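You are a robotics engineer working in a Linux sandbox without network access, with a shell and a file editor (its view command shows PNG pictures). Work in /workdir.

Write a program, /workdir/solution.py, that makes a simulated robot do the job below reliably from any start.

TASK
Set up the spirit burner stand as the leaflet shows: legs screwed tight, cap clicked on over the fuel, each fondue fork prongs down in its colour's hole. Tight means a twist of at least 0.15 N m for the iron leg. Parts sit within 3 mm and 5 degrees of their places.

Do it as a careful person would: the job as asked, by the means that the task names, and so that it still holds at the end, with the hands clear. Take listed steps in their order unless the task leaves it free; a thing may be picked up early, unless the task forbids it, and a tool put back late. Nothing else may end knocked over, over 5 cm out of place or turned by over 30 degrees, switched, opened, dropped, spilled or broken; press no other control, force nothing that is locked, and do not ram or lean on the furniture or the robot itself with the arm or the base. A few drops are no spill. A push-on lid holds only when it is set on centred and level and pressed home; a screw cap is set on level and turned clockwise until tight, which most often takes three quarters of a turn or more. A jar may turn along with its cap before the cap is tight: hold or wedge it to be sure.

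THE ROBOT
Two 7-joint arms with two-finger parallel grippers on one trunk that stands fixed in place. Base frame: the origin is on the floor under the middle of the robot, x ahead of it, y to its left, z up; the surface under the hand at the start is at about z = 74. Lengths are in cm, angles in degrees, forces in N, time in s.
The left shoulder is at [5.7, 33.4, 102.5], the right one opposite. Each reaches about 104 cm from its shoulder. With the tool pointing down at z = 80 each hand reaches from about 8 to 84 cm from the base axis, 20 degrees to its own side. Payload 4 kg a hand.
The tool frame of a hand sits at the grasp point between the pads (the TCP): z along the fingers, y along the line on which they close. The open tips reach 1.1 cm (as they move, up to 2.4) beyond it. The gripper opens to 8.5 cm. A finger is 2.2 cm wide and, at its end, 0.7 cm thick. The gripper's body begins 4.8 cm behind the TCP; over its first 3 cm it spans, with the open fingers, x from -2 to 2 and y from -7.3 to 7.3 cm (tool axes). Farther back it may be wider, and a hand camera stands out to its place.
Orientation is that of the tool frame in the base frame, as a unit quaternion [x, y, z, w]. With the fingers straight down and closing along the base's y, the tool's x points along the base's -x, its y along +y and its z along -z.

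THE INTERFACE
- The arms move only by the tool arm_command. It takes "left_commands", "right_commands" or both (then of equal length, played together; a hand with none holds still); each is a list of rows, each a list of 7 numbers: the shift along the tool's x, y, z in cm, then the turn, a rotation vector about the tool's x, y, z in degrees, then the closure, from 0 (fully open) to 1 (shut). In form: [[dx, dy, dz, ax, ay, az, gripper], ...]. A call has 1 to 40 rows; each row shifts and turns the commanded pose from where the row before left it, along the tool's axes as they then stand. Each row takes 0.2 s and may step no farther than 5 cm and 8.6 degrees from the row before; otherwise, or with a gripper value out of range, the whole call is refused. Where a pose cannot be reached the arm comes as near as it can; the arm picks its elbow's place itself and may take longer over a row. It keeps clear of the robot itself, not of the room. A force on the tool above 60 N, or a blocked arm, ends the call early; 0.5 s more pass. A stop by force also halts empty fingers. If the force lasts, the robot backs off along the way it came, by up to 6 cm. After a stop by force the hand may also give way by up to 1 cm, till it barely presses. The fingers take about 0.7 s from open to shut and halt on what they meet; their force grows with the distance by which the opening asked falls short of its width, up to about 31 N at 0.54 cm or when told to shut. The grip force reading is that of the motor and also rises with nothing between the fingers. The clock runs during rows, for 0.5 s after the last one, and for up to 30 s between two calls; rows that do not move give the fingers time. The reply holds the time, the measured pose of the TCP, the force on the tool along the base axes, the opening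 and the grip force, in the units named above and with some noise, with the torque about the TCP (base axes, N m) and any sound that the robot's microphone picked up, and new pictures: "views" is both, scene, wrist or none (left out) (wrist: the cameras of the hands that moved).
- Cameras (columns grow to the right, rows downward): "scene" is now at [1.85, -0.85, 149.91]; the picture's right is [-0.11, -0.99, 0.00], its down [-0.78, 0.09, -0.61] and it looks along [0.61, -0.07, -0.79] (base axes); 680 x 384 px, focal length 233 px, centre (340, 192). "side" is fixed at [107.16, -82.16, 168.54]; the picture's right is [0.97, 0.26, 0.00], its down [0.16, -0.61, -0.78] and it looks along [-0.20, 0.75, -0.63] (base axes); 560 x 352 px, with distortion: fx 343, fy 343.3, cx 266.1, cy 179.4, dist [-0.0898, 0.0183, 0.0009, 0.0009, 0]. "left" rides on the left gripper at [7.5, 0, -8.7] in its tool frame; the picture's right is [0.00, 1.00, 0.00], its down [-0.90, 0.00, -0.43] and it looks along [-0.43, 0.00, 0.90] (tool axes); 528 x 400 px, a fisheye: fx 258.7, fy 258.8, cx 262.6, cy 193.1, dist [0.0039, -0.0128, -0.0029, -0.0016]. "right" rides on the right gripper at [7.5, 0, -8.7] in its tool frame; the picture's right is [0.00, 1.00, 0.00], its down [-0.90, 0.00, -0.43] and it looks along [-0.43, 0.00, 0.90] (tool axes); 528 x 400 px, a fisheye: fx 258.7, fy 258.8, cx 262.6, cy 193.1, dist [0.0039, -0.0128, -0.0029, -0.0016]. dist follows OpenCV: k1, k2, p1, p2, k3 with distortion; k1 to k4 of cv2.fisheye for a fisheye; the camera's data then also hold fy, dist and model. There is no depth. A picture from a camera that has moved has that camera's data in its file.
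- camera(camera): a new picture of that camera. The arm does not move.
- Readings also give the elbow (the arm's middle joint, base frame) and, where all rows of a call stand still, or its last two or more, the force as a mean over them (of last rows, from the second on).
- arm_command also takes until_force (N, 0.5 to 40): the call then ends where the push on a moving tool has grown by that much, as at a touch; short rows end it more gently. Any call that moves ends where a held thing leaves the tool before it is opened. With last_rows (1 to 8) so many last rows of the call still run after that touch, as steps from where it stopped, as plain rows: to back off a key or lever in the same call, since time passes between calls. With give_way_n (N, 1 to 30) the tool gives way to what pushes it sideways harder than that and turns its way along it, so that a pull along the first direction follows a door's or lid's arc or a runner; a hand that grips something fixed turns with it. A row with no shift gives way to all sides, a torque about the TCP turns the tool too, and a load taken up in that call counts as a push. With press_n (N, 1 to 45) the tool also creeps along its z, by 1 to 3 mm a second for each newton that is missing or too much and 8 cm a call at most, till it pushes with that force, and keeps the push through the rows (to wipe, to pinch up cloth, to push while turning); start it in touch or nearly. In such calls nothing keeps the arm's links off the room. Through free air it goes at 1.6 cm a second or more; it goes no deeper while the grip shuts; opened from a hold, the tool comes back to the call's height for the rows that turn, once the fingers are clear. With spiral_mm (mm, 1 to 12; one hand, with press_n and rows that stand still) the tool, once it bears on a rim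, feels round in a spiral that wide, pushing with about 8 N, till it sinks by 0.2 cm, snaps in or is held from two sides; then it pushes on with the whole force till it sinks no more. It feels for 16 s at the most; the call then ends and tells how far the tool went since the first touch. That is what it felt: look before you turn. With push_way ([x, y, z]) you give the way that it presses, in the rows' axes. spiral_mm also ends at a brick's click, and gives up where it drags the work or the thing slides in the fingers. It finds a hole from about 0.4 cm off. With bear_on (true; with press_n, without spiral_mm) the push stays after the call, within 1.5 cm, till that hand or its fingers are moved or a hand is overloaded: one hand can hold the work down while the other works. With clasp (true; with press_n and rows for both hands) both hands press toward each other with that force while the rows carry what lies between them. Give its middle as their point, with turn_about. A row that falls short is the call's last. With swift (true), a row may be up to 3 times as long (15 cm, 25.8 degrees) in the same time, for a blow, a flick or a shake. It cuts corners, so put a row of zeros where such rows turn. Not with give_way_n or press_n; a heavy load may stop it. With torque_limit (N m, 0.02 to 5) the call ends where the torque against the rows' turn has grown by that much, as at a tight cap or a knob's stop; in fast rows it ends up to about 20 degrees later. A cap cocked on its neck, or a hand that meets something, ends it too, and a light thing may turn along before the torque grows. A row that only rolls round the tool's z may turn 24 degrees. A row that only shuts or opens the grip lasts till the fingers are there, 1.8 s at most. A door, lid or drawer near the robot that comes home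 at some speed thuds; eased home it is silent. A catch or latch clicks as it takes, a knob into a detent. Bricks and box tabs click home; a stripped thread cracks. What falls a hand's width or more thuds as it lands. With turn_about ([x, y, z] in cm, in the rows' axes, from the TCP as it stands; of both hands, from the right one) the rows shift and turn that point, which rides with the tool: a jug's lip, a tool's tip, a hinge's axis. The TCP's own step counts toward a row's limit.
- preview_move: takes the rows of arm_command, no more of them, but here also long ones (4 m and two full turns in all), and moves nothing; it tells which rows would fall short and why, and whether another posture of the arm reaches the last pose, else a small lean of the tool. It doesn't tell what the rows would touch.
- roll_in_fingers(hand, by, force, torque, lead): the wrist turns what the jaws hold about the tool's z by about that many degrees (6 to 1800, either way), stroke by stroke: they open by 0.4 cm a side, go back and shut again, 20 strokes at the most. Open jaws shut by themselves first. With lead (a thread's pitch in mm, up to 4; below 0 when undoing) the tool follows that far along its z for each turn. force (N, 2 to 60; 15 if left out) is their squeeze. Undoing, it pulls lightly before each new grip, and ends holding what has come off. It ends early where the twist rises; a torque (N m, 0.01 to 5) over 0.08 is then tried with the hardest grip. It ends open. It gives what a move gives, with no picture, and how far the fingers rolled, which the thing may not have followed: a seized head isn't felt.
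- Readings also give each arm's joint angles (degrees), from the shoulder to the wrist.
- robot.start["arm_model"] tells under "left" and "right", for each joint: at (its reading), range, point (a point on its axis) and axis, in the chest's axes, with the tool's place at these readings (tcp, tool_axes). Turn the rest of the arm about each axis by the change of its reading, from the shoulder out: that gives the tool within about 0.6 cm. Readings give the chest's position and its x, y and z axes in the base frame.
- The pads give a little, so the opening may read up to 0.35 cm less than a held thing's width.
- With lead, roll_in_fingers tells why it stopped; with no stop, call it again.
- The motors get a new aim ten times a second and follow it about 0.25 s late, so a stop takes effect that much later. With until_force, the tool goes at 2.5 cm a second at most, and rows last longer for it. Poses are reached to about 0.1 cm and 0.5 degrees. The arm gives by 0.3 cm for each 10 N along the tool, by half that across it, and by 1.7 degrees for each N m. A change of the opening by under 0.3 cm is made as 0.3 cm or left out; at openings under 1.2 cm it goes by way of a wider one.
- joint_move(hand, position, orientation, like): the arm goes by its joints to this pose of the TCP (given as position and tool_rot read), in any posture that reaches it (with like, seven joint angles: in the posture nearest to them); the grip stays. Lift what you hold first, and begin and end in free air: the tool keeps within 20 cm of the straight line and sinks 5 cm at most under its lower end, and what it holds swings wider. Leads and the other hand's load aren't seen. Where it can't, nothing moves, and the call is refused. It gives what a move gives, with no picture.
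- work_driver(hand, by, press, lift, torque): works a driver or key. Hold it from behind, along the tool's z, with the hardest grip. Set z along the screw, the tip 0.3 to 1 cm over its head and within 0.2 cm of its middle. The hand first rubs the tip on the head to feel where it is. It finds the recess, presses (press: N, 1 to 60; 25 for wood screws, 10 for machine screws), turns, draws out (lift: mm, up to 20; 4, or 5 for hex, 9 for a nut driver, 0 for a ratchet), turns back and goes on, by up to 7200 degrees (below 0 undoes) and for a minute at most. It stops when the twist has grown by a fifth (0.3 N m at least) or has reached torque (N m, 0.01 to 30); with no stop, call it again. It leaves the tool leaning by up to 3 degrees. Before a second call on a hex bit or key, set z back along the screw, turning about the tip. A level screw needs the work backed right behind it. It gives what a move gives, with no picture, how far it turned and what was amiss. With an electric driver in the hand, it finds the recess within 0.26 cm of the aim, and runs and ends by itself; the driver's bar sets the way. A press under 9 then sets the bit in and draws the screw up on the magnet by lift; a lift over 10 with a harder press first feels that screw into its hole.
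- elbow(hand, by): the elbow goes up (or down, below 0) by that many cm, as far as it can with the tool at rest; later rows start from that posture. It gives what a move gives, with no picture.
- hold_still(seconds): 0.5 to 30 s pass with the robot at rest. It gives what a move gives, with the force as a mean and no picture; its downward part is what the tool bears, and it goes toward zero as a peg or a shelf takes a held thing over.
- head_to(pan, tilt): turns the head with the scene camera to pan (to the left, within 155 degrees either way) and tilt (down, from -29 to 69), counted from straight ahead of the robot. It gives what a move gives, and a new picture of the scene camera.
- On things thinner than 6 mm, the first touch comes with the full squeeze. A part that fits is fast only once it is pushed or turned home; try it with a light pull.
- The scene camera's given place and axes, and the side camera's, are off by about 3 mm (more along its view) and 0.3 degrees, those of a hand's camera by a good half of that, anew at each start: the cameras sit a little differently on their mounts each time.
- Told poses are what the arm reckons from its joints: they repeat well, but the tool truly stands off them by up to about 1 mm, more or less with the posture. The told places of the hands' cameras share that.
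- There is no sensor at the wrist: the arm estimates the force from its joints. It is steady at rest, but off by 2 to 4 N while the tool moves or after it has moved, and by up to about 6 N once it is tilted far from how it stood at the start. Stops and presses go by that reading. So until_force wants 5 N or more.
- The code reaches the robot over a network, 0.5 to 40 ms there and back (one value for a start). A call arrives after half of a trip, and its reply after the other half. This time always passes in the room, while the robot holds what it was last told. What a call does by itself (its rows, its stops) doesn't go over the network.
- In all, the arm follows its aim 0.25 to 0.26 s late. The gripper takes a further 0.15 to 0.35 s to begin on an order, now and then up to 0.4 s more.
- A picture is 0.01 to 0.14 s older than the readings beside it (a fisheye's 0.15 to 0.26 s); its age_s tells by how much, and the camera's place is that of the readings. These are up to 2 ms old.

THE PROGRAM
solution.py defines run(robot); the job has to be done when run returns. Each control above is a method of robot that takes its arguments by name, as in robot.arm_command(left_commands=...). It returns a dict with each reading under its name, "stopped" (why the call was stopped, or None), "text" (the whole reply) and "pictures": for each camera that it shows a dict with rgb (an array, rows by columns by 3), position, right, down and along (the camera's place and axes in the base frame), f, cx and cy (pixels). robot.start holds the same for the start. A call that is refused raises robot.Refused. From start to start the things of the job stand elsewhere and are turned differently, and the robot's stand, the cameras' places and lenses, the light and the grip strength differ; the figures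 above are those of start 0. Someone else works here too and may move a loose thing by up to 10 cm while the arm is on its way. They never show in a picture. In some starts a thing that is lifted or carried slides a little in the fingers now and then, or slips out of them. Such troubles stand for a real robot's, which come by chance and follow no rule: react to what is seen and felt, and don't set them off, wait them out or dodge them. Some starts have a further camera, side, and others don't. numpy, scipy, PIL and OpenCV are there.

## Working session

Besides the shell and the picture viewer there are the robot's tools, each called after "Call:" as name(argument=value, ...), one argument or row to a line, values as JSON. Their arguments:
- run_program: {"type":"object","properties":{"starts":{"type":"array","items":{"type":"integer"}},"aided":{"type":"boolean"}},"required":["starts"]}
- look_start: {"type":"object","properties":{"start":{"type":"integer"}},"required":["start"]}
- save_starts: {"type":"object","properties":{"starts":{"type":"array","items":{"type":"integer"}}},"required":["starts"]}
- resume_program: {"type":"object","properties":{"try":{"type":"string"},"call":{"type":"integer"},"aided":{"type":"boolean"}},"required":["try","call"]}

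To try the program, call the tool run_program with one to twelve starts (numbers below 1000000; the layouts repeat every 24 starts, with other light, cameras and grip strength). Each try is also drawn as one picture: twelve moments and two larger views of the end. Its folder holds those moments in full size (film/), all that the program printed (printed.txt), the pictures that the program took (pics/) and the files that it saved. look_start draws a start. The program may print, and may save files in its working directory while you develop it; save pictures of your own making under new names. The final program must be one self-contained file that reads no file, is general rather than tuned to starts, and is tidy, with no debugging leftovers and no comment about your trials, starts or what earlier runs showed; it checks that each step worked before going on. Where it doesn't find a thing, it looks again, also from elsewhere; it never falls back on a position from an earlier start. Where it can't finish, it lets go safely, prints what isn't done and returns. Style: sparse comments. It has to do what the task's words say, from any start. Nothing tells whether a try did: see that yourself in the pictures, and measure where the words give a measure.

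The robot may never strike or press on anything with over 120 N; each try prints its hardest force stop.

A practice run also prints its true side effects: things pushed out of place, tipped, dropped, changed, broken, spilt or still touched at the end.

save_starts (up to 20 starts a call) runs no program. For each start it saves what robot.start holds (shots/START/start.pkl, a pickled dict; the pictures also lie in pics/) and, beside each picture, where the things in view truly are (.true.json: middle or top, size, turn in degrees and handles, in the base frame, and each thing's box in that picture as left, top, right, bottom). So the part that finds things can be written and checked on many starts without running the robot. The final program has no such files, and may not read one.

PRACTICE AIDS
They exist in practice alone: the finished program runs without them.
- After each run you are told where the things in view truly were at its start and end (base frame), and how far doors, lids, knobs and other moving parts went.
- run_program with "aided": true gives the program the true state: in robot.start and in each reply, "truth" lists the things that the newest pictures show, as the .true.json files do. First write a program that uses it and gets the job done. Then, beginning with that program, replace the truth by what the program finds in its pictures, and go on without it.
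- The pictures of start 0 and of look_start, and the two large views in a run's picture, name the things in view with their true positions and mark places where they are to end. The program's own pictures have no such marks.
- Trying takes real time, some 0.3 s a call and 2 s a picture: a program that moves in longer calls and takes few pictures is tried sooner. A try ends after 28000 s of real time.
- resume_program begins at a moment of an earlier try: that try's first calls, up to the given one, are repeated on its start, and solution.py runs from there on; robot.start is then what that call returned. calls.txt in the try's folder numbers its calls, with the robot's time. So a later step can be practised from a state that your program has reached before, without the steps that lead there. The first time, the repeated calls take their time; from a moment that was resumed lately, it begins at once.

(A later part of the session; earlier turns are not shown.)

```bash
cd /workdir && ls && wc -l src/*.py && cat mk.sh && cat src/a_base.py src/e_parts.py
```

```text
base.py
cal0.py
dev_data.py
dev_log.py
dry.py
ed.py
exp1.py
exp_common.py
geo.py
gripS.pkl
lib.py
looks.pkl
lp.py
mk.sh
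mont.py
pics
reg.py
routes.pkl
runs
sb.py
sb2.py
shots
solution.py
src
start0
t1.py
t10.py
t11.py
t12.py
t13.py
t14.py
t15.py
t16.py
t17.py
t18.py
t19.py
t2.py
t20.py
t21.py
t22.py
t23.py
t24.py
t25.py
t26.py
t27.py
t28.py
t29.py
t3.py
t30.py
t31.py
t32.py
t33.py
t34.py
t35.py
t36.py
t37.py
t38.py
t39.py
t4.py
t40.py
t41.py
t5.py
t6.py
t7.py
t8.py
t9.py
tr.py
tune.py
v
vw.py
   111 src/a_base.py
    65 src/b_arm.py
   204 src/c_view.py
   105 src/c_wpaint.py
   108 src/d_solid.py
   437 src/e_parts.py
   220 src/f_plan.py
   157 src/g_arm.py
   146 src/h_sight.py
   217 src/i_choice.py
    73 src/j_finder.py
   132 src/k_handler.py
   267 src/l_job.py
     4 src/z_run.py
  2246 total
#!/bin/bash
# mk.sh [steps] [run call done]: with run, the world is rebuilt as logged before that call
cd /workdir; cat src/[a-y]_*.py > solution.py; echo -e "\n\nSTEPS = ${1:-12}" >> solution.py
if [ -n "$2" ]; then python - $2 $3 $4 >> solution.py <<'PY'
from vw import *
r=[r for r in records(sys.argv[1]) if r['n']<=int(sys.argv[2])][-1]
m=json.loads(json.dumps(start(0)['arm_model'],default=lambda a:np.asarray(a).tolist()))
print('RESUME =',dict(world={k:(v[0].tolist(),v[1].tolist()) for k,v in r['world'].items()},done=int(sys.argv[3]),model=m))
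PY
else echo "RESUME = None" >> solution.py; fi
cat dev_log.py >> solution.py; python -c "import ast;ast.parse(open('solution.py').read())"
"""Sets up the spirit burner stand: cup, fuel, cap, legs, pot ring, caquelon, forks."""
import copy
import itertools
import re

import cv2
import numpy as np
from scipy import ndimage
from scipy.sparse.csgraph import dijkstra
from scipy.spatial.transform import Rotation

X, Y, UP = np.eye(3)
DOWN = np.diag([-1.0, 1.0, -1.0])
HANDS = ("left", "right")
TABLE = 74.0


def vec(*values):
    return np.array(values, float)


def norm(v):
    return np.linalg.norm(v, axis=-1)


def unit(v):
    v = np.asarray(v, float)
    return v / np.maximum(norm(v), 1e-9)[..., None]


def turn(axis, degrees):
    return Rotation.from_rotvec(unit(axis) * np.radians(degrees)).as_matrix()


def heading(degrees):
    a = np.radians(degrees)
    return np.stack([np.cos(a), np.sin(a), 0 * a], -1)


def bearing(v):
    return np.degrees(np.arctan2(v[1], v[0]))


def wrap(degrees, period=360.0):
    return (degrees + period / 2) % period - period / 2


def between(a, b):
    return np.degrees(np.arccos(np.clip(unit(a) @ unit(b), -1, 1)))


def at_height(p, z):
    return vec(p[0], p[1], z)


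def align(a, b):
    """The shortest turn that takes direction a to direction b."""
    axis = np.cross(a, b)
    return turn(axis if norm(axis) > 1e-9 else np.cross(a, [0.6, 0.8, 0.01]), between(a, b))


class Pose:
    def __init__(self, p, R=np.eye(3)):
        self.p, self.R = np.array(p, float), np.array(R, float)

    def __matmul__(self, other):
        if isinstance(other, Pose):
            return Pose(self.p + self.R @ other.p, self.R @ other.R)
        return self.p + np.asarray(other, float) @ self.R.T

    def __add__(self, shift):
        return Pose(self.p + shift, self.R)

    def inverse(self):
        return Pose(-self.R.T @ self.p, self.R.T)

    def back(self, distance):
        return self + -distance * self.z

    def about(self, point, R):
        return Pose(point + R @ (self.p - point), R @ self.R)

    def twist_to(self, other):
        return Rotation.from_matrix(self.R.T @ other.R).as_rotvec(degrees=True)

    def toward(self, other, part):
        R = Rotation.from_rotvec(self.twist_to(other) * part, degrees=True).as_matrix()
        return Pose(self.p + (other.p - self.p) * part, self.R @ R)

    @property
    def z(self):
        return self.R[:, 2]

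    @property
    def yaw(self):
        return bearing(self.R[:, 0])


def flat(p, yaw=0.0):
    return Pose(p, turn(UP, yaw))


def tool_axes(yaw, tilt=0.0):
    """Fingers down, the camera looking toward yaw; tilt swings the fingers that way too."""
    return turn(UP, yaw) @ turn(Y, -tilt) @ DOWN


class Failed(Exception):
    pass




BLUISH, REDDISH, ORANGE = vec(-1, 0, 1), vec(1, -1.25, 0), vec(1, -0.5, -1)
TINTS = {"red": vec(0.6, -1, 0), "yellow": vec(0.3, 0.4, -1), "green": vec(-1, 1, 0), "blue": vec(-1, 0, 1)}


def lying(p, yaw):
    return Pose(p, turn(UP, yaw) @ turn(Y, 90))


def pinch(point, yaw, tilt, width, floor):
    """The tool pose whose fingers close over the point and reach down to the floor height."""
    lean = np.sin(np.radians(tilt))
    tips = at_height(point, floor + 1.1 * abs(lean)) + 0.9 * lean * heading(yaw)
    return Pose(tips, tool_axes(yaw, tilt)).back(finger_tip(width))


class Hold:
    """Grips, in a part's frame, on a place of this width; the fingers open to gape around it."""

    def __init__(self, pose, width, gape, grasps):
        self.width, self.gape = width, gape
        self.grips = [pose.inverse() @ tool for tool, _ in grasps]
        self.costs = np.array([cost for _, cost in grasps])


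class Thing:
    """Something on the table. Its origin is the middle of its foot; symmetry is a turn that leaves it the same."""
    solids, looks, outline, farthest, symmetry = (), (), None, 100, 360
    pivot, slant, slack = vec(0, 0, 0), 8, vec(0.8, 0.8, 0, 0, 0, 6)

    def __init__(self, name):
        self.name, self.pose, self.home = name, None, None
        self.sure, self.hints, self.refuted, self.spoilt = False, [], [], []
        self.skin = np.concatenate([solid.skin() for solid in self.solids])
        self.middle = (self.skin.min(0) + self.skin.max(0)) / 2
        self.radius = norm(self.skin - self.middle).max()

    @property
    def centre(self):
        return self.pose @ self.middle

    def look_for(self, pose):
        return min(self.looks, key=lambda look: abs(look.stance.z[2] - pose.z[2]))

    def alike(self, a, b):
        """Whether two roughly found poses agree."""
        look = self.look_for(a)
        pivot, level = look.stance.inverse() @ look.pivot, look.stance.R[0]
        turned = wrap(bearing(a.R @ level) - bearing(b.R @ level), look.period)
        return norm(a @ pivot - b @ pivot) < 3 and abs(turned) < 20 and abs(a.z[2] - b.z[2]) < 0.5

    def is_at(self, pose):
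        return self.pose is not None and self.alike(pose, self.pose)

    def turned_right(self, pose, view):
        return pose

    def nearest(self, pose):
        """The same upright place, turned as near to the known pose as the symmetry allows."""
        if min(pose.z[2], self.pose.z[2]) < 0.7:
            return pose
        return pose @ flat([0, 0, 0], self.symmetry * round(wrap(self.pose.yaw - pose.yaw) / self.symmetry))

    def holds(self, pose, fine):
        """A fine hold is one that serves to fit the part, any other only to move it."""
        pose = self.levelled(pose)
        return [Hold(pose, self.width, self.gape, self.grasps(pose, fine))]

    def levelled(self, pose):
        return pose.about(pose @ self.pivot, align(pose.z, UP if pose.z[2] > 0.7 else pose.z * [1, 1, 0]))


class Board(Thing):
    """Its origin lies under the burner's seat, its x points to the fork block."""
    plate = Solid([-9.93, -9.45, 0], [17.45, 9.45, 2], bevel=0.15)
    block = Solid([12.5, -8.2, 2], [16.5, 8.2, 7])
    seat = drum(3.05, 2, 2.7)
    studs = 6.4 * heading(vec(90, 210, 330)) + 2 * UP
    solids = (plate, block, seat, *(drum(0.235, 2, 2.8, stud[:2]) for stud in studs))
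    holes = {colour: vec(14.5, 4 * i - 6, 7.05) for i, colour in enumerate(TINTS)}
    width, gape, play, pivot = 6.1, 8.4, 2.0, vec(5, 0, 2)
    discs = [patch(colour, around(0.8, 7, 6, hole[:2])) for colour, hole in holes.items()]
    border = [patch("cork", lattice([-9.1, -5, 0, 5], [-8.6, 8.6], [2])),
              patch("wood", np.r_[lattice([-9, -4, 1, 6], [-11.8, 11.8], [1]), lattice([-12.3], [-8, 0, 8], [1])])]
    looks = [Look([patch("cork", np.r_[around(4.5, 2), around(8.3, 2, 20)])], discs[2:] + border, turn=5, step=1.0),
             Look(discs[:1], discs[1:] + 3 * border[:1] + border[1:], pivot=holes["red"], turn=6)]

    def outline(self, eye):
        low = [self.plate.outline(eye, DARK, 1.0), self.seat.outline(eye, (DARK, BLUISH)),
               wall(circle(2.58, 2.7, (DARK, BLUISH), count=48, inward=True), 0.7, eye),
               *(stud.outline(eye, (BRIGHT, BLUISH)) for stud in self.solids[3:])]
        discs = [circle(1.35, 7.05, TINTS[colour], hole[:2], 24) for colour, hole in self.holes.items()]
        holes = [circle(0.47, 7.05, DARK, hole[:2], 12) for hole in self.holes.values()]
        return np.concatenate([unhidden(np.concatenate(low), eye, [self.block]), *discs, *holes])

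    def grasps(self, pose, fine):
        return [(pinch(pose.p, yaw, tilt, self.width, pose.p[2] + 2.1), abs(tilt) / 30)
                for yaw in range(0, 360, 15) for tilt in (0, 12, -12, 24, -24, 36, -36)]


class Leaflet(Thing):
    """Its origin is the middle of the sheet's lower edge, its x points to the reader."""
    sheet = Solid([-0.6, -21, 0], [0.2, 21, 29.9], R=turn(Y, -27))
    solids = (sheet, Solid([-19.5, -21, 0], [-7, 21, 12]), Solid([-7, -21, 0], [0, 21, 0.6]))
    farthest = 112
    across, lean = np.linspace(-20, 20, 7), turn(Y, -27).T
    looks = [Look([patch("grey", around(3, 0, 6, (-9.5, 0)))],
                  [patch("grey", lattice([0], across, [1, 4, 10, 16]) @ lean, X),
                   patch("grey", lattice([0], across, [22, 28.5]) @ lean, X),
                   patch("ground", lattice([1.5, 3.5], across, [0])),
                   patch("ground", lattice([0], [-22.5, 22.5], [1, 3, 5]) @ lean)], pivot=(-9.5, 0, 0), turn=8, step=2.5),
             Look([patch("grey", around(5, 0, 8, (-9.5, 0)))],
                  [patch("grey", lattice([-18.5, -12, -5], across, [0.3]), -X),
                   patch("ground", lattice([-20.5, 5], across, [0])),
                   patch("ground", lattice([-18, -13, -8], [-22.5, 22.5], [0]))], pivot=(-9.5, 0, 0), turn=8, step=2.5)]


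class Rest(Thing):
    solids = (Solid([-8.5, -8.5, 0], [8.5, 8.5, 1.55]),)
    looks = [Look([patch("pine", np.r_[around(3, 0.6, 8), around(6, 0.6)])],
                  [patch("pine", lattice([-7, -3.5, 0, 3.5, 7], [-8, -4.2, 0, 4.2, 8], [0.6])),
                   patch("wood", np.r_[lattice([-10, 10], [-8, -4.2, 0, 4.2, 8], [0.3]),
                                       lattice([-8, -4, 0, 4, 8], [-10, 10], [0.3])])], period=90, step=1.0)]


class Part(Thing):
    """A thing to be fitted. Steady and sliding say how far it may shift and turn between the fingers."""
    symmetry, play, tolerance = 0.1, 1.6, 0.4
    steady, sliding = vec(0.015, 0.05, 0.1, 0.2, 0.15, 0.2), vec(0.15, 0.1, 0.8, 0.5, 8, 0.5)

    def laid(self, spot):
        """The poses in which it may be put down at a spot on the table."""
        return self.stood(spot)

    def stood(self, spot):
        return [flat(spot, yaw) for yaw in range(0, 360, 30)]

    def trued(self, pose, view, pads):
        return pose

    def places(self, goal):
        return [goal @ flat([0, 0, 0], yaw) for yaw in range(0, 360, max(15, self.symmetry))]


class Round(Part):
    grip_floor, slant, slack = 0.3, 30, vec(0.8, 0.8, 0, 0, 0, 0)

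    def grasps(self, pose, fine):
        tilts = (0, 12, -12) if fine else (0, 12, -12, 24, -24, 36, -36, 45, -45)
        floor = pose.p[2] + (self.grip_floor if fine else 0.3)
        return [(pinch(pose.p, yaw, tilt, self.width, floor), abs(tilt) / (8 if fine else 30))
                for yaw in range(0, 360, 15) for tilt in tilts]


class Cup(Round):
    solids = (drum(2.5, 0, 2.35),)
    width, gape, grip_floor, pivot = 4.9, 7.2, 0.95, 2 * UP
    looks = [Look([patch("copper", np.r_[around(2, 2.4), around(1, 2.4, 6)]), patch("ground", around(4.3, 1.2, 16))])]

    def outline(self, eye):
        tones = (REDDISH, BRIGHT, DARK)
        rim = circle(2.5, 2.35, tones, count=48)
        return np.r_[self.solids[0].outline(eye, tones), rim[facing(rim, eye) > 0], circle(2.16, 2.35, tones, count=48)]


class Tin(Round):
    solids = (drum(2.05, 0, 2.8),)
    width, gape, grip_floor, pivot = 4.1, 6.4, 1.5, 2.8 * UP
    looks = [Look([patch("gel", np.r_[around(1.4, 2.8), around(0.6, 2.8, 4)]), patch("ground", around(4, 2, 16))])]

    def outline(self, eye):
        return circle(1.85, 2.8, BLUISH, count=60)


class Cap(Round):
    solids = (drum(2.85, 0, 2.2),)
    width, gape, pivot = 5.7, 7.8, 2.2 * UP
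    looks = [Look([patch("grey", around(2.3, 2.2, 16)), patch("hole", around(0.25, 2.2, 3)),
                   patch("ground", around(4.4, 1.4, 16))])]

    def outline(self, eye):
        tones = (BLUISH, BRIGHT, DARK)
        rim = circle(2.85, 2.2, tones, count=60)
        return np.r_[self.solids[0].outline(eye, tones), rim[facing(rim, eye) > 0],
                     wall(circle(0.755, 2.2, tones, count=24, inward=True), 0.27, eye)]


class Ring(Part):
    solids = (drum(7.8, 0, 0.82), drum(5.6, 0.82, 1.5))
    width, gape, symmetry = 4.05, 6.2, 120
    steady, sliding = vec(0.05, 0.1, 0.1, 1.5, 0.5, 0.5), vec(0.3, 0.15, 0.5, 6, 6, 3)
    holes = Board.studs - 1.18 * UP
    looks = [Look([patch("iron", np.r_[around(7.2, 1, 24), around(4.5, 1, 16)]), patch("ground", around(2.3, 0.5)),
                   patch("ground", around(9, 0.5, 24))], step=1.0)]

    def outline(self, eye):
        found = [self.solids[0].outline(eye, (DARK, BLUISH), 0.5),
                 wall(circle(3.75, 0.82, (DARK, BLUISH), count=48, inward=True), 0.82, eye)]
        for hole in self.holes:
            rim, slope = circle(0.42, 0.82, (DARK, BLUISH), hole[:2], 20, True), (eye - hole) / (eye - hole)[2]
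            found.append(wall(rim, 0.82, eye)[np.abs(rim[:, 6:8] @ slope[:2]) >= slope[:2] @ slope[:2]])
        return np.concatenate(found)

    def turned_right(self, pose, view):
        """The pose turned so that its holes lie where they show."""
        pixels = [view.project(pose @ around(radius, 0.6, 360)) for radius in (6.4, 5.75, 7.1)]
        hole, inner, outer = (view.sample(view.rgb, ring) for ring in pixels)
        odd = np.minimum(norm(hole - inner), norm(hole - outer)) * np.all([view.sees(ring) for ring in pixels], 0)
        odd = np.sqrt(ndimage.gaussian_filter1d(odd, 2, mode="wrap")).reshape(3, 120).sum(0)
        return pose @ flat([0, 0, 0], wrap(np.argmax(odd) - 90, 120))

    def grasps(self, pose, fine):
        """Across the flat, with one of the holes under the camera."""
        found = []
        for hole, side, off, tilt in itertools.product((90, 210, 330), (1, -1), (60, 45, 75, 30), (0, 12, -12, 24, -24)):
            way = pose.yaw + hole + side * off
            tool = pinch(pose.p + 5.78 * heading(way), way + 90 * side, tilt, self.width, pose.p[2] + 0.12)
            found.append((tool, abs(tilt) / (8 if fine else 30) + abs(off - 60) / 40))
        return found


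class Pot(Part):
    """Its x points along the handle."""
    solids = (drum(6.42, 0, 6.2), Solid([6, -1.2, 3.7], [13.4, 1.2, 6.8]))
    width, gape, symmetry, pivot = 0.48, 3.4, 360, 6 * UP
    steady, sliding = vec(0.05, 0.1, 0.1, 2, 0.5, 1), vec(0.3, 0.15, 0.6, 6, 8, 4)
    looks = [Look([patch("orange", around(6.17, 6.2, 24)), patch("cream", np.r_[around(5, 6.2), around(2.5, 6.2, 6)]),
                   patch("orange", around(6.3, 4, 24), around(1, -0.25, 24))],
                  [patch("orange", lattice([9, 10, 11, 12, 12.8], [-0.6, 0.6], [5.4]))], turn=8, step=0.8)]

    def outline(self, eye):
        root, end = vec(7.5, 0, 4.83), vec(12.8, 0, 5.5)
        aside = unit(np.cross(end - root, eye - root))
        handle = np.concatenate([segment(root + 0.98 * out, end + 1.19 * out, out, ORANGE, 0.3) for out in (aside, -aside)])
        rim = circle(6.4, 6.18, ORANGE, count=90)
        return np.r_[circle(5.92, 6.18, vec(-0.6, 0.5, 0.5), count=90), unhidden(handle, eye, self.solids[:1]),
                     rim[(facing(rim, eye) < -0.05) & (rim[:, 0] < 6)]]

    def grasps(self, pose, fine):
        """On the rim, best with the handle in the camera's sight."""
        found = []
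        for way, side, tilt in itertools.product(range(60, 301, 15), (1, -1), (0, 12, -12, 24, -24)):
            tool = pinch(pose @ (6.15 * heading(way)), pose.yaw + way + 90 * side, tilt, self.width, pose.p[2] + 3.8)
            found.append((tool, abs(tilt) / (10 if fine else 30) + (0 if 50 < side * wrap(way) < 125 else 1.5)))
        return found


class Leg(Part):
    solids = (drum(1.24, 0, 1.2), drum(0.56, 1.2, 5), drum(1.25, 5, 6.85), drum(0.7, 6.85, 8.5), drum(0.3, 8.5, 9.4))
    shape = Lathe((1.24, 0), (1.24, 0.95), (0.555, 1.57), (0.555, 4.98), (1.05, 4.98), (1.24, 5.2), (1.24, 6.6),
                  (1.0, 6.85), (0.555, 6.85), (0.7, 8.48), (0.31, 8.48), (0.31, 9.18), (0.1, 9.4))
    width, gape, collar, pivot, slant = 2.48, 4.8, 5.95, 4.7 * UP, 30
    looks = [Look([patch("brass", around(0.6, collar, 4))],
                  [patch("iron", lattice([0], [-0.7, 0, 0.7], [0.6])), patch("iron", lattice([0], [0], [2, 3, 4.1, 8])),
                   patch("ground", np.r_[lattice([0], [-2, 2], [2.6, 3.8, 9]), lattice([0], [0], [-1.8, 10.8])])],
                  lying([0, 0, TABLE + 1.25], 0), (0, 0, collar)),
             Look([patch("brass", around(1, 6.4, 8)), patch("iron", around(0.8, 0.8, 6)),
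                   patch("iron", lattice([0], [0], [2, 3, 4, 8, 8.7])), patch("ground", around(3.2, 0, 12))])]

    def outline(self, eye):
        edges, behind = self.shape.outline(eye, DARK)
        brass, on_brass = (np.abs(z - 5.92) < 0.95 for z in (edges[:, 2], behind))
        edges[brass, 9:] = np.tile([0.2, 0, -1], 3)
        return edges[(behind < 0) | on_brass & ~brass]

    def laid(self, spot):
        return [lying(spot + 1.25 * UP - 5 * heading(yaw), yaw) @ flat([0, 0, 0], roll)
                for yaw in range(0, 360, 30) for roll in (0, 24, -24)]

    def holds(self, pose, fine):
        """A lying leg can also be taken by its stem, with the hand leaning across it."""
        if fine or pose.z[2] > 0.7:
            return super().holds(pose, fine)
        pose = self.levelled(pose)
        stem, grasps = pose @ (3.3 * UP), []
        for roll, tilt, side in itertools.product((0, 14, -14, 21, -21, 27, -27, 31, -31), (0, 18, -18), (0, 180)):
            R = turn(pose.z, roll) @ tool_axes(bearing(pose.z) + side, tilt)
            beyond = (1.1 - np.abs(R[2, :2]) @ [1.1, 1.8]) / -R[2, 2]
            if beyond > -0.05:
                grasps.append((Pose(stem, R).back(finger_tip(1.1) - beyond), 1 + (roll / 15) ** 2 + abs(tilt) / 9))
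        return [*super().holds(pose, fine), Hold(pose, 1.1, 2.1, grasps)]

    def grasps(self, pose, fine):
        collar = pose @ (self.collar * UP)
        if pose.z[2] > 0.7:
            return [(Pose(collar, tool_axes(yaw, tilt)).back(1.4), abs(tilt) / 30)
                    for yaw in range(0, 360, 15) for tilt in ((0,) if fine else (0, 15, -15, 30, -30, 45, -45))]
        yaw, found = bearing(pose.z), []
        for tilt, side in itertools.product((45, 35, 25) if fine else range(-45, 46, 15), (0, 1)):
            tool = pinch(collar, yaw + 180 * side, tilt * (2 * side - 1), self.width, collar[2] - 1.1)
            found.append((tool, abs(tilt - 40 * fine) / 30))
        return found


class Fork(Part):
    """Its origin is between the points of the prongs, its z runs to the handle."""
    handle = Solid([-0.55, -0.55, 13], [0.55, 0.55, 22], bevel=0.1)
    solids = (handle, Solid([-0.2, -0.4, 0], [0.2, 0.4, 13]))
    width, gape, play, tolerance = 1.1, 3.0, 1.1, 2.5
    pivot, sliding = 17.5 * UP, vec(0.06, 0.1, 0.8, 0.5, 0.5, 0.5)

    def __init__(self, colour):
        super().__init__(colour + " fork")
        self.colour = colour
        self.looks = [Look([patch(colour, [0, 0, 17.5])],
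                           [patch(colour, lattice([0], [0], np.linspace(13.4, 21.6, 9))),
                            patch("ground", np.r_[lattice([0], [-1.5, 1.5], [14, 17.5, 21]), lattice([0], [0], [23.2])])],
                           lying([0, 0, TABLE + 0.55], 0), self.pivot, 180, 6, 0.5)]

    def outline(self, eye):
        shaft = unhidden(wire(2.8 * UP, 12.6 * UP, 0.42, eye), eye, [self.handle])
        handle = self.handle.outline(eye, TINTS[self.colour], 0.25)
        ends = handle[np.abs(handle[:, 5]) < 0.5]
        return np.r_[handle, ends, ends, shaft]

    def spun(self, pose, degrees=180):
        return pose.about(pose @ self.pivot, turn(pose.R[:, 0], degrees))

    def shaft(self, pose, view):
        """How plainly a shaft shows at about its place."""
        trials = [self.spun(pose, off) for off in range(-6, 7)]
        return max(np.median(edge_profiles(view, wire(3 * UP, 12 * UP, 0.42, trial.inverse() @ view.pose.p),
                                           trial, 2)[3], 0).max() for trial in trials)

    def turned_right(self, pose, view):
        """The lying pose or its reverse: as the fork is known to point or, if it is not, as its shaft shows."""
        known = self.sure and not self.stands
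        return max((pose, self.spun(pose)), key=lambda trial: trial.z @ self.pose.z if known else self.shaft(trial, view))

    def in_view(self, pose, view):
        return view.sees(view.project(pose @ [[0, 0, -0.3], [0, 0, 2.3]])).all()

    def is_reversed(self, pose, view):
        return self.in_view(pose, view) and self.prongs(pose, view)[1] + 3 * self.shaft(pose, view) < 0.5

    def prongs(self, pose, view):
        """The point, in the fork's frame, between the points of the prongs as they show, and how plainly they do."""
        ys, zs = np.arange(-30, 31) * 0.025, np.arange(-120, 220) * 0.05
        pixels = view.project(pose @ lattice([0], ys, zs)).reshape(len(ys), len(zs), 2)
        strip = ndimage.gaussian_filter(view.sample(view.rgb, pixels), (1, 1.5, 0))

        def contrast(odd, colour):
            return np.tanh(10 * np.maximum(odd, 0) / (colour.mean(2) + 25)) * view.sees(pixels)[24:37]

        def line(at):
            left, middle, right = (strip[24 + at + k:37 + at + k] for k in (-9, 0, 9))
            return contrast(np.minimum(norm(middle - left), norm(middle - right)) - norm(left - right) / 3, middle)

        def mean(shown, first, last):
            return np.mean([np.roll(shown, -k, 1) for k in range(first, last)], 0)

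        pair, gap = (np.sqrt(line(-12) * line(12)) + line(-12) + line(12)) / 3, strip[24:37]
        ends = mean(pair, -2, 10) - mean(pair, -14, -2) + mean(pair, 34, 46) - mean(pair, 49, 61)
        crotch = contrast(norm(mean(gap, 43, 46) - mean(gap, 47, 50)) / 4, gap)
        score = mean(pair, -2, 46) + 0.3 * ends + 0.2 * crotch
        likely = score - 0.8 * np.tanh((zs / 1.5) ** 2)
        near = np.exp(30 * (likely - likely.max()))
        i, j = ndimage.center_of_mass(near * (near > 0.1))
        return vec(0, ys[24] + 0.025 * i, zs[0] + 0.05 * j), score[round(i), round(j)]

    def trued(self, pose, view, pads):
        """The pose swung about the pads so that the prongs lie where they show."""
        seen, plain = self.prongs(pose, view)
        if plain < 0.6 or not self.in_view(pose, view):
            return pose
        eye, arm = view.pose.p, pose.p - pads.p
        ray = unit(pose @ seen - eye)
        nearest = eye + ray * (ray @ (pads.p - eye)) - pads.p
        return pose.about(pads.p, align(arm, nearest + ray * np.sqrt(max(arm @ arm - nearest @ nearest, 0))))

    @property
    def stands(self):
        return self.pose.z[2] > 0.7

    @property
    def slant(self):
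        return 45 if self.stands else 8

    def laid(self, spot):
        return [lying(spot + 0.55 * UP - 13 * heading(yaw), yaw) for yaw in range(0, 360, 30)]

    def stood(self, spot):
        return []

    def grasps(self, pose, fine):
        """A fine one leans toward the prongs, so that they stay in the camera's sight."""
        point, yaw = pose @ (15.8 * UP), bearing(pose.z)
        if fine:
            floor = max(point[2] - 1.1, TABLE + 0.1)
            return [(pinch(point, yaw, -tilt, self.width, floor), abs(tilt - 45) / 15) for tilt in (50, 45, 40)]
        return [(pinch(point, yaw + side, tilt, self.width, point[2] - 0.42), abs(tilt) / 30)
                for tilt in range(-45, 46, 15) for side in (0, 180)]


class World:
    def __init__(self):
        self.board, self.leaflet, self.rest = Board("board"), Leaflet("leaflet"), Rest("fork rest")
        self.cup, self.tin, self.cap = Cup("burner cup"), Tin("fuel tin"), Cap("burner cap")
        self.legs = [Leg(f"leg {number}") for number in (1, 2, 3)]
        self.ring, self.pot = Ring("pot ring"), Pot("caquelon")
        self.forks = [Fork(colour) for colour in Board.holes]
        self.parts = [self.cup, self.tin, self.cap, *self.legs, self.ring, self.pot, *self.forks]
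        self.things = [self.board, self.leaflet, self.rest, *self.parts]
        self.low, self.high = vec(14, -90), vec(112, 90)

    def known(self, skip=()):
        return [thing for thing in self.things if thing.pose is not None and thing not in skip]

    def put(self, thing, pose):
        """Sets a thing's pose; the fitted parts go along with the board."""
        thing.pose = pose
        if thing.home is not None:
            thing.home = self.board.pose.inverse() @ pose
        for part in self.parts:
            if thing is self.board and part.home is not None:
                part.pose = pose @ part.home

    def room(self, points, radii, skip=(), most=4.0):
        """The gap between each set of spheres and the things, up to most."""
        shape = points.shape[:-1]
        points, radii = points.reshape(-1, 3), np.broadcast_to(radii, shape).ravel()
        gap = np.full(len(points), most)
        low = np.flatnonzero(points[:, 2] - radii < TABLE + 28 + most)
        points, radii = points[low], radii[low]
        for thing in self.known(skip):
            near = np.flatnonzero(((points - thing.centre) ** 2).sum(1) < (thing.radius + radii + most) ** 2)
            for solid in set(thing.solids) - set(skip) if len(near) else ():
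                gap[low[near]] = np.minimum(gap[low[near]], solid.distance(thing.pose, points[near]) - radii[near])
        return gap.reshape(shape).min(-1)

    def in_sight(self, points, eye, skip=()):
        seen = np.ones(len(points), bool)
        for thing in self.known([self.rest, *skip]):
            for solid in thing.solids:
                seen &= ~solid.crossing(thing.pose, points, eye)[0]
        return seen
```

```bash
cd /workdir && cat src/h_sight.py src/j_finder.py
```

```text
BALL = unit(box_edges([-1, -1, -1], [1, 1, 1], 3))
WIDE, NARROW = (20, 12, 7, 4, 2.5), (6, 3.5, 2.5, 2)


def best_of(fits):
    return max(fits, key=lambda fit: fit.score * min(1, fit.count / 40))


class Sight:
    """Keeps the world's poses in line with the pictures."""

    def __init__(self, world, arms=()):
        self.world, self.arms = world, arms

    def painted(self, view, skip=()):
        """The view's paints, with the arms and the things not skipped blanked out."""
        view = copy.copy(view)
        view.free = view.free.copy()
        for arm in self.arms:
            if view.tool is None or norm(arm.pose.p - view.tool.p) > 5:
                for *centre, radius in arm.spheres():
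                    if (centre - view.pose.p) @ view.pose.z > radius + 3:
                        view.hide(centre + radius * BALL, 1)
        for thing in self.world.known(skip):
            self.blank(view, thing)
        points = lattice(np.arange(28, 92, 1.5), np.arange(-57, 58, 1.5), [TABLE])
        points = points[self.world.room(points[:, None], 0.0, [self.world.leaflet]) > 1]
        pixels = view.project(points)
        near = view.sees(pixels) & (norm(points - view.pose.p) < 1.6 * (view.pose.p[2] - TABLE))
        colours = view.sample(view.rgb, pixels)[near]
        return Painted(view, np.median(colours if len(colours) > 20 else view.rgb[view.free > 0], 0))

    def blank(self, view, thing):
        solids = {self.world.board: [Board.block], self.world.rest: []}.get(thing, thing.solids)
        if thing is self.world.leaflet:
            solids = [Leaflet.sheet, Solid([-19.5, -21, 0], [0, 21, 0.3])]
        for solid in solids:
            points = thing.pose @ solid.skin()
            points = points[unit(points - view.pose.p) @ view.pose.z > 0.25]
            if len(points) > 2:
                view.hide(points, 0)

    def matches(self, thing, painted, low, high, count, least):
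        view, found = painted.view, [match for look in thing.looks for match in painted.search(look, low, high, count)]
        poses = [level for score, pose in sorted(found, key=lambda match: -match[0]) if score > least
                 for level in self.levels(thing, thing.turned_right(pose, view), view.pose.p)]
        twins = [other for other in self.world.known([thing]) if type(other) is type(thing) is Leg]
        return [pose for pose in poses if not any(leg.is_at(pose) for leg in twins)]

    def levels(self, thing, pose, eye):
        """A pose found as if on the table, raised along the line of sight where it may lie on something."""
        sight = eye - pose @ thing.pivot
        for base in (self.world.board, self.world.rest):
            if base.pose is not None and isinstance(thing, Part):
                plate = base.solids[0]
                raised = pose + sight * 2 * plate.half[2] / sight[2]
                overlap = [(plate.half - np.abs((base.pose @ plate.frame).inverse() @ level @ thing.skin))[:, :2].min(1).max()
                           for level in (pose, raised)]
                if max(overlap) > 0:
                    return [raised] if min(overlap) > 2 else [pose, raised]
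        return [pose]

    def find_table(self, view):
        """Bounds the table top by the stretch in which most is wood, along x and along y."""
        world, painted = self.world, self.painted(view)
        xs, ys = (np.arange(world.low[i], world.high[i]) for i in (0, 1))
        wood = view.sample(painted.map("wood"), view.project(lattice(xs, ys, [TABLE]))).reshape(len(ys), len(xs))
        for i, places, share in ((0, xs, wood[np.abs(ys) < 45].mean(0)), (1, ys, wood[:, np.abs(xs - 60) < 30].mean(1))):
            total = np.cumsum(share - 0.3)
            last = np.argmax(total - np.minimum.accumulate(total))
            world.low[i], world.high[i] = places[np.argmin(total[:last + 1])], places[last]

    def survey(self, view, wanted=None, least=0.55):
        """Looks for the loose things in a wide view; those that are not where they were become unsure."""
        world = self.world
        order = [world.leaflet, world.board, world.pot, world.ring, world.rest, *world.forks,
                 world.cup, world.tin, world.cap, *world.legs]
        loose = [thing for thing in order if thing.home is None and thing in (wanted or order)]
        painted = self.painted(view, loose)
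        for thing in sorted(loose, key=lambda thing: not thing.sure):
            if thing.pose is not None and painted.near(thing.look_for(thing.pose), thing.pose) > 0.42:
                self.blank(painted.view, thing)
                continue
            high = np.minimum(world.high - 2, [thing.farthest, 90])
            poses = [pose for pose in self.matches(thing, painted, world.low + 2, high, 4, least)
                     if not any(thing.alike(pose, other) for other in thing.refuted)]
            if thing.sure:
                thing.sure, thing.hints = False, poses[:2]
            elif poses:
                world.put(thing, poses[0])
                self.blank(painted.view, thing)

    def fit(self, thing, views, pose, slack, reaches, frame=None, skip=()):
        return Fit(views, thing.outline, pose, slack, reaches, frame or Pose(pose @ thing.pivot),
                   lambda points, eye: self.world.in_sight(points, eye, [thing, *skip]))

    def refined(self, thing, view, pose, slack, reaches):
        fit = self.fit(thing, [view], pose, slack, reaches)
        known = thing.sure and thing.is_at(fit.pose)
        pose = thing.turned_right(fit.pose, view) if isinstance(thing, Ring) and not known else fit.pose
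        return self.fit(thing, [view], pose, slack, NARROW)

    def askew(self, thing, view, pose):
        """Fits of a part that may lie aslant on something beside the pose."""
        if not isinstance(thing, Part) or self.world.room((pose @ thing.skin)[None], 0.0, [thing])[0] > 1.5:
            return []
        point, slack = pose @ thing.pivot, thing.slack + [0, 0, 0.7, 6, 6, 0]
        ray = unit(view.pose.p - point) / unit(view.pose.p - point)[2]
        starts = [pose.about(point, turn(heading(way), tilt)) + ray * rise
                  for way, tilt in ((0, 0), *((way, 14) for way in range(0, 360, 60))) for rise in (-1, 0, 1)]
        fits = [self.refined(thing, view, start, slack, WIDE[1:]) for start in starts]
        return [fit for fit in fits if (fit.pose @ thing.skin)[:, 2].min() > TABLE - 0.4]

    def leaning(self, fork, view):
        """The best fit of a fork that leans on the rim of its hole."""
        rim = Pose(self.world.board.pose @ Board.holes[fork.colour])
        upright = Pose(rim.p - 5 * UP, align(fork.pose.z, UP) @ fork.pose.R)
        starts = [upright.about(rim.p, turn(np.cross(UP, way), 4)) + 0.25 * way for way in heading(np.arange(0, 360, 45))]
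        return best_of([self.fit(fork, [view], start, [0.08, 0.08, 0.05, 3, 3, 8], WIDE[1:], rim) for start in starts])

    def nearby(self, thing, view, reach):
        """The best fit at the known place or, failing that, within reach of it."""
        best = self.refined(thing, view, thing.pose, thing.slack, NARROW if thing.sure else WIDE)
        starts = [thing.pose]
        if best.score < (0.7 if thing.sure else 0.9) and reach:
            middle = (thing.pose @ thing.pivot)[:2]
            starts = self.matches(thing, self.painted(view, [thing]), middle - reach, middle + reach, 1, 0.3)[:4] or starts
            best = best_of([best, *(self.refined(thing, view, pose, thing.slack, WIDE) for pose in starts)])
        if best.score < 0.5 and not thing.sure:
            best = best_of([best, *(self.refined(thing, view, thing.pose + shift, thing.slack, WIDE[1:])
                                    for shift in 1.2 * heading(np.arange(0, 360, 60)))])
        if best.score < 0.7 and reach:
            aslant = best_of([best, *self.askew(thing, view, best.pose if best.score > 0.5 else starts[0])])
            best = aslant if aslant.score > max(best.score + 0.15, 0.65) else best
        return best

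    def locate(self, thing, view, reach=13):
        """Finds a thing near its known place in a hand's view; tells whether it did."""
        fit = self.leaning(thing, view) if isinstance(thing, Fork) and thing.stands else self.nearby(thing, view, reach)
        if fit.score < 0.5:
            return False
        self.world.put(thing, thing.nearest(fit.pose))
        thing.sure = True
        return True


class Finder:
    """Moves the head and the hands so as to see things."""

    def __init__(self, link, world, arms, sight, chooser):
        self.link, self.world, self.arms, self.sight, self.chooser = link, world, arms, sight, chooser

    def head_view(self, pan=0, tilt=52):
        for arm in self.arms:
            arm.park()
        self.link.call("head_to", pan=pan, tilt=tilt)
        return View(self.link.call("camera", camera="scene")["pictures"]["scene"])

    def view_from(self, arm, joints):
        arm.other.park()
        if arm.opening < 8.45:
            arm.grip(8.5)
        arm.travel(joints)
        return arm.look()

    def inspect(self, thing, looks=2, reach=13):
        """Looks at the thing's place from close by; tells whether it is there."""
        used = []
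        for _ in range(looks):
            arm, joints = self.chooser.viewpoint(thing, used)
            if arm is None:
                break
            view = self.view_from(arm, joints)
            used.append(view.pose.p)
            if self.sight.locate(thing, view, reach):
                return True
        return False

    def wide_views(self):
        """Views of the table, first by the head and then by the hands."""
        for pan, tilt in ((0, 52), (25, 48), (-25, 48)):
            yield self.head_view(pan, tilt)
        for x, y in ((50, 42), (78, 38), (78, 0), (52, 0), (50, -42), (78, -38)):
            tools = [aimed_at(vec(x, y, TABLE), 42, yaw, tilt) for yaw in range(0, 360, 30) for tilt in (-25, -5, 15)]
            arm, joints = self.chooser.best_posture(tools, [between(tool.R @ MOUNT.z, -UP) / 15 for tool in tools])
            if arm is not None:
                yield self.view_from(arm, joints)

    def confirm(self, thing):
        """Checks the thing's supposed places one after the other."""
        guesses = ([thing.pose] if thing.pose is not None else []) + thing.hints
        thing.hints = []
        for guess in guesses:
            self.world.put(thing, guess)
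            if self.inspect(thing):
                return True
            thing.refuted.append(guess)
        thing.pose = None
        return False

    def find(self, thing):
        if thing.sure or self.confirm(thing):
            return
        for least in (0.55, 0.4):
            thing.refuted = []
            for view in self.wide_views():
                self.sight.survey(view, [thing], least)
                if self.confirm(thing):
                    return
        raise Failed(f"the {thing.name} is nowhere to be seen")

    def refresh(self):
        """Looks over the table, and closely at whatever is not where it was."""
        self.sight.survey(self.head_view())
        unsure = [thing for thing in self.world.known() if not thing.sure and thing.outline]
        for thing in sorted(unsure, key=lambda thing: thing.centre[1]):
            self.confirm(thing)
```

```bash
cd /workdir && cat src/k_handler.py
```

```text
class Handler:
    """Picks parts up, carries them and sets them down."""

    def __init__(self, world, sight, chooser):
        self.world, self.sight, self.chooser = world, sight, chooser

    def reach_for(self, part, plan):
        """Brings the open fingers around the part, looking on the way."""
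        arm = plan.arm
        arm.other.park()
        arm.grip(plan.hold.gape)
        arm.travel(plan.above_part)
        planned, jaws = part.pose @ plan.grip, hand_spheres(plan.hold.gape)
        for distance in (3.5, 0.0, None):
            if not self.sight.locate(part, arm.look(), 0 if distance is None else 13) and distance is not None:
                part.sure = False
                raise Failed(f"the {part.name} is not where it was")
            tool = part.pose @ plan.grip
            room = arm.planner.hand_room(tool.p[None], tool.R[None], jaws, self.chooser.skipped(part))[0][0]
            if norm(tool.p - planned.p) > 0.4 + 0.4 * (distance or 0) or norm(tool.twist_to(planned)) > 8 or room < 0:
                raise Failed(f"the {part.name} has moved")
            planned = tool
            if distance is not None and arm.line(tool.back(distance), 0.8, until_force=9):
                part.sure = False
                raise Failed(f"the fingers met something at the {part.name}")
        arm.settle(planned)

    def grasp(self, part, plan):
        arm = plan.arm
        part.spoilt.append(plan.grip)
        self.reach_for(part, plan)
        arm.grip(0)
        if abs(arm.opening - plan.hold.width) > 0.4 or arm.opening < 0.25:
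            part.sure = False
            raise Failed(f"the fingers missed the {part.name}")
        part.spoilt.pop()

    def take(self, part, plan):
        self.grasp(part, plan)
        plan.arm.load = Load(part, plan.grip.inverse(), plan.hold)

    def pick(self, part, plan):
        arm = plan.arm
        self.take(part, plan)
        arm.line(arm.pose + LIFT * UP, 1.0)
        self.check_load(arm, arm.look())

    def check_load(self, arm, view):
        """Measures how the part lies in the fingers, where it slides mostly downward, a fork lengthwise."""
        load = arm.load
        part, before, across = load.part, view.tool @ load.in_tool, view.tool.R[:, 1]
        level = unit(np.cross(across, -UP))
        axes = before.R if isinstance(part, Fork) else np.c_[level, across, np.cross(level, across)]
        pads = Pose(view.tool.back(0.8 - finger_tip(arm.opening)).p, axes)
        before = part.trued(before, view, pads)
        fit = self.sight.fit(part, [view], before, part.steady, NARROW, pads)
        for drop in (0, 0.8, 1.6, -0.8, -1.6) if fit.score < 0.85 else ():
            slid = self.sight.fit(part, [view], before + drop * pads.z, part.sliding, WIDE, pads)
            fit = slid if slid.score > fit.score + 0.12 else fit
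            if fit.score > 0.7:
                break
        seen = part.trued(fit.pose if fit.score > 0.4 else before, view, pads)
        wrong_way = isinstance(part, Fork) and part.is_reversed(seen, view)
        load.in_tool = view.tool.inverse() @ (part.spun(seen) if wrong_way else seen)
        part.pose = arm.pose @ load.in_tool
        if wrong_way:
            raise Failed(f"the {part.name} is held the wrong way round")

    def bring_to(self, arm, pose):
        """Moves the held part straight to this pose, stopping at a touch."""
        return arm.line(pose @ arm.load.in_tool.inverse(), 1.0, until_force=9)

    def lower(self, arm, pose, entry):
        """Lowers the held part till it bears on something; returns how far above the pose that is."""
        tool, above = pose @ arm.load.in_tool.inverse(), (entry + 0.3) * UP
        if not (self.bring_to(arm, pose + above) or arm.settle(tool + above)):
            arm.line(tool + -0.6 * UP, 0.14, until_force=6)
        return arm.load.part.pose.p[2] - pose.p[2]

    def feel(self, arm):
        """Feels round for the seat; tells whether the part sank in or is held from two sides."""
        down = arm.pose.R.T @ -UP
        reply = arm.rows(np.zeros((8, 6)), press_n=7, spiral_mm=3, push_way=down.tolist())
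        return "held from two sides" in reply["text"]

    def let_go(self, arm):
        load = arm.load
        arm.release(min(load.hold.width + load.part.play, load.hold.gape))
        arm.line(arm.pose.back(HOVER - 2), 1.5)

    def set_down(self, plan):
        arm, part = plan.arm, plan.arm.load.part
        arm.travel(plan.above_goal, plan.way)
        self.check_load(arm, arm.look())
        if self.lower(arm, plan.goal + plan.drop * UP, 0.3) > 0.8:
            raise Failed(f"the {part.name} met something on the way down")
        self.let_go(arm)
        part.pose = plan.goal
        part.sure = self.sight.locate(part, arm.look())

    def move(self, part, plan):
        """Takes the part to a place on the table."""
        self.pick(part, plan)
        self.set_down(plan)

    def put_aside(self, arm):
        """Lays the held part on a free spot or, failing that, on whatever is under it."""
        part = arm.load.part
        arm.line(arm.pose + 5 * UP, 1.0, until_force=12)
        plan = self.chooser.way_down(arm)
        try:
            if plan:
                self.set_down(plan)
        finally:
            if arm.load:
                part.sure = False
                arm.line(Pose(at_height(arm.pose.p, TABLE), arm.pose.R), 0.4, until_force=6)
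                self.let_go(arm)

    def drag(self, plan):
        arm, board = plan.arm, self.world.board
        shift = plan.goal.p - board.pose.p
        self.grasp(board, plan)
        start = arm.pose
        arm.line(start + shift, 0.5, until_force=25)
        self.world.put(board, board.pose + (arm.pose.p - start.p) * [1, 1, 0])
        arm.grip(plan.hold.gape)
        arm.line(arm.pose.back(HOVER), 1.5)
        board.sure = False
        self.sight.locate(board, arm.look())
```

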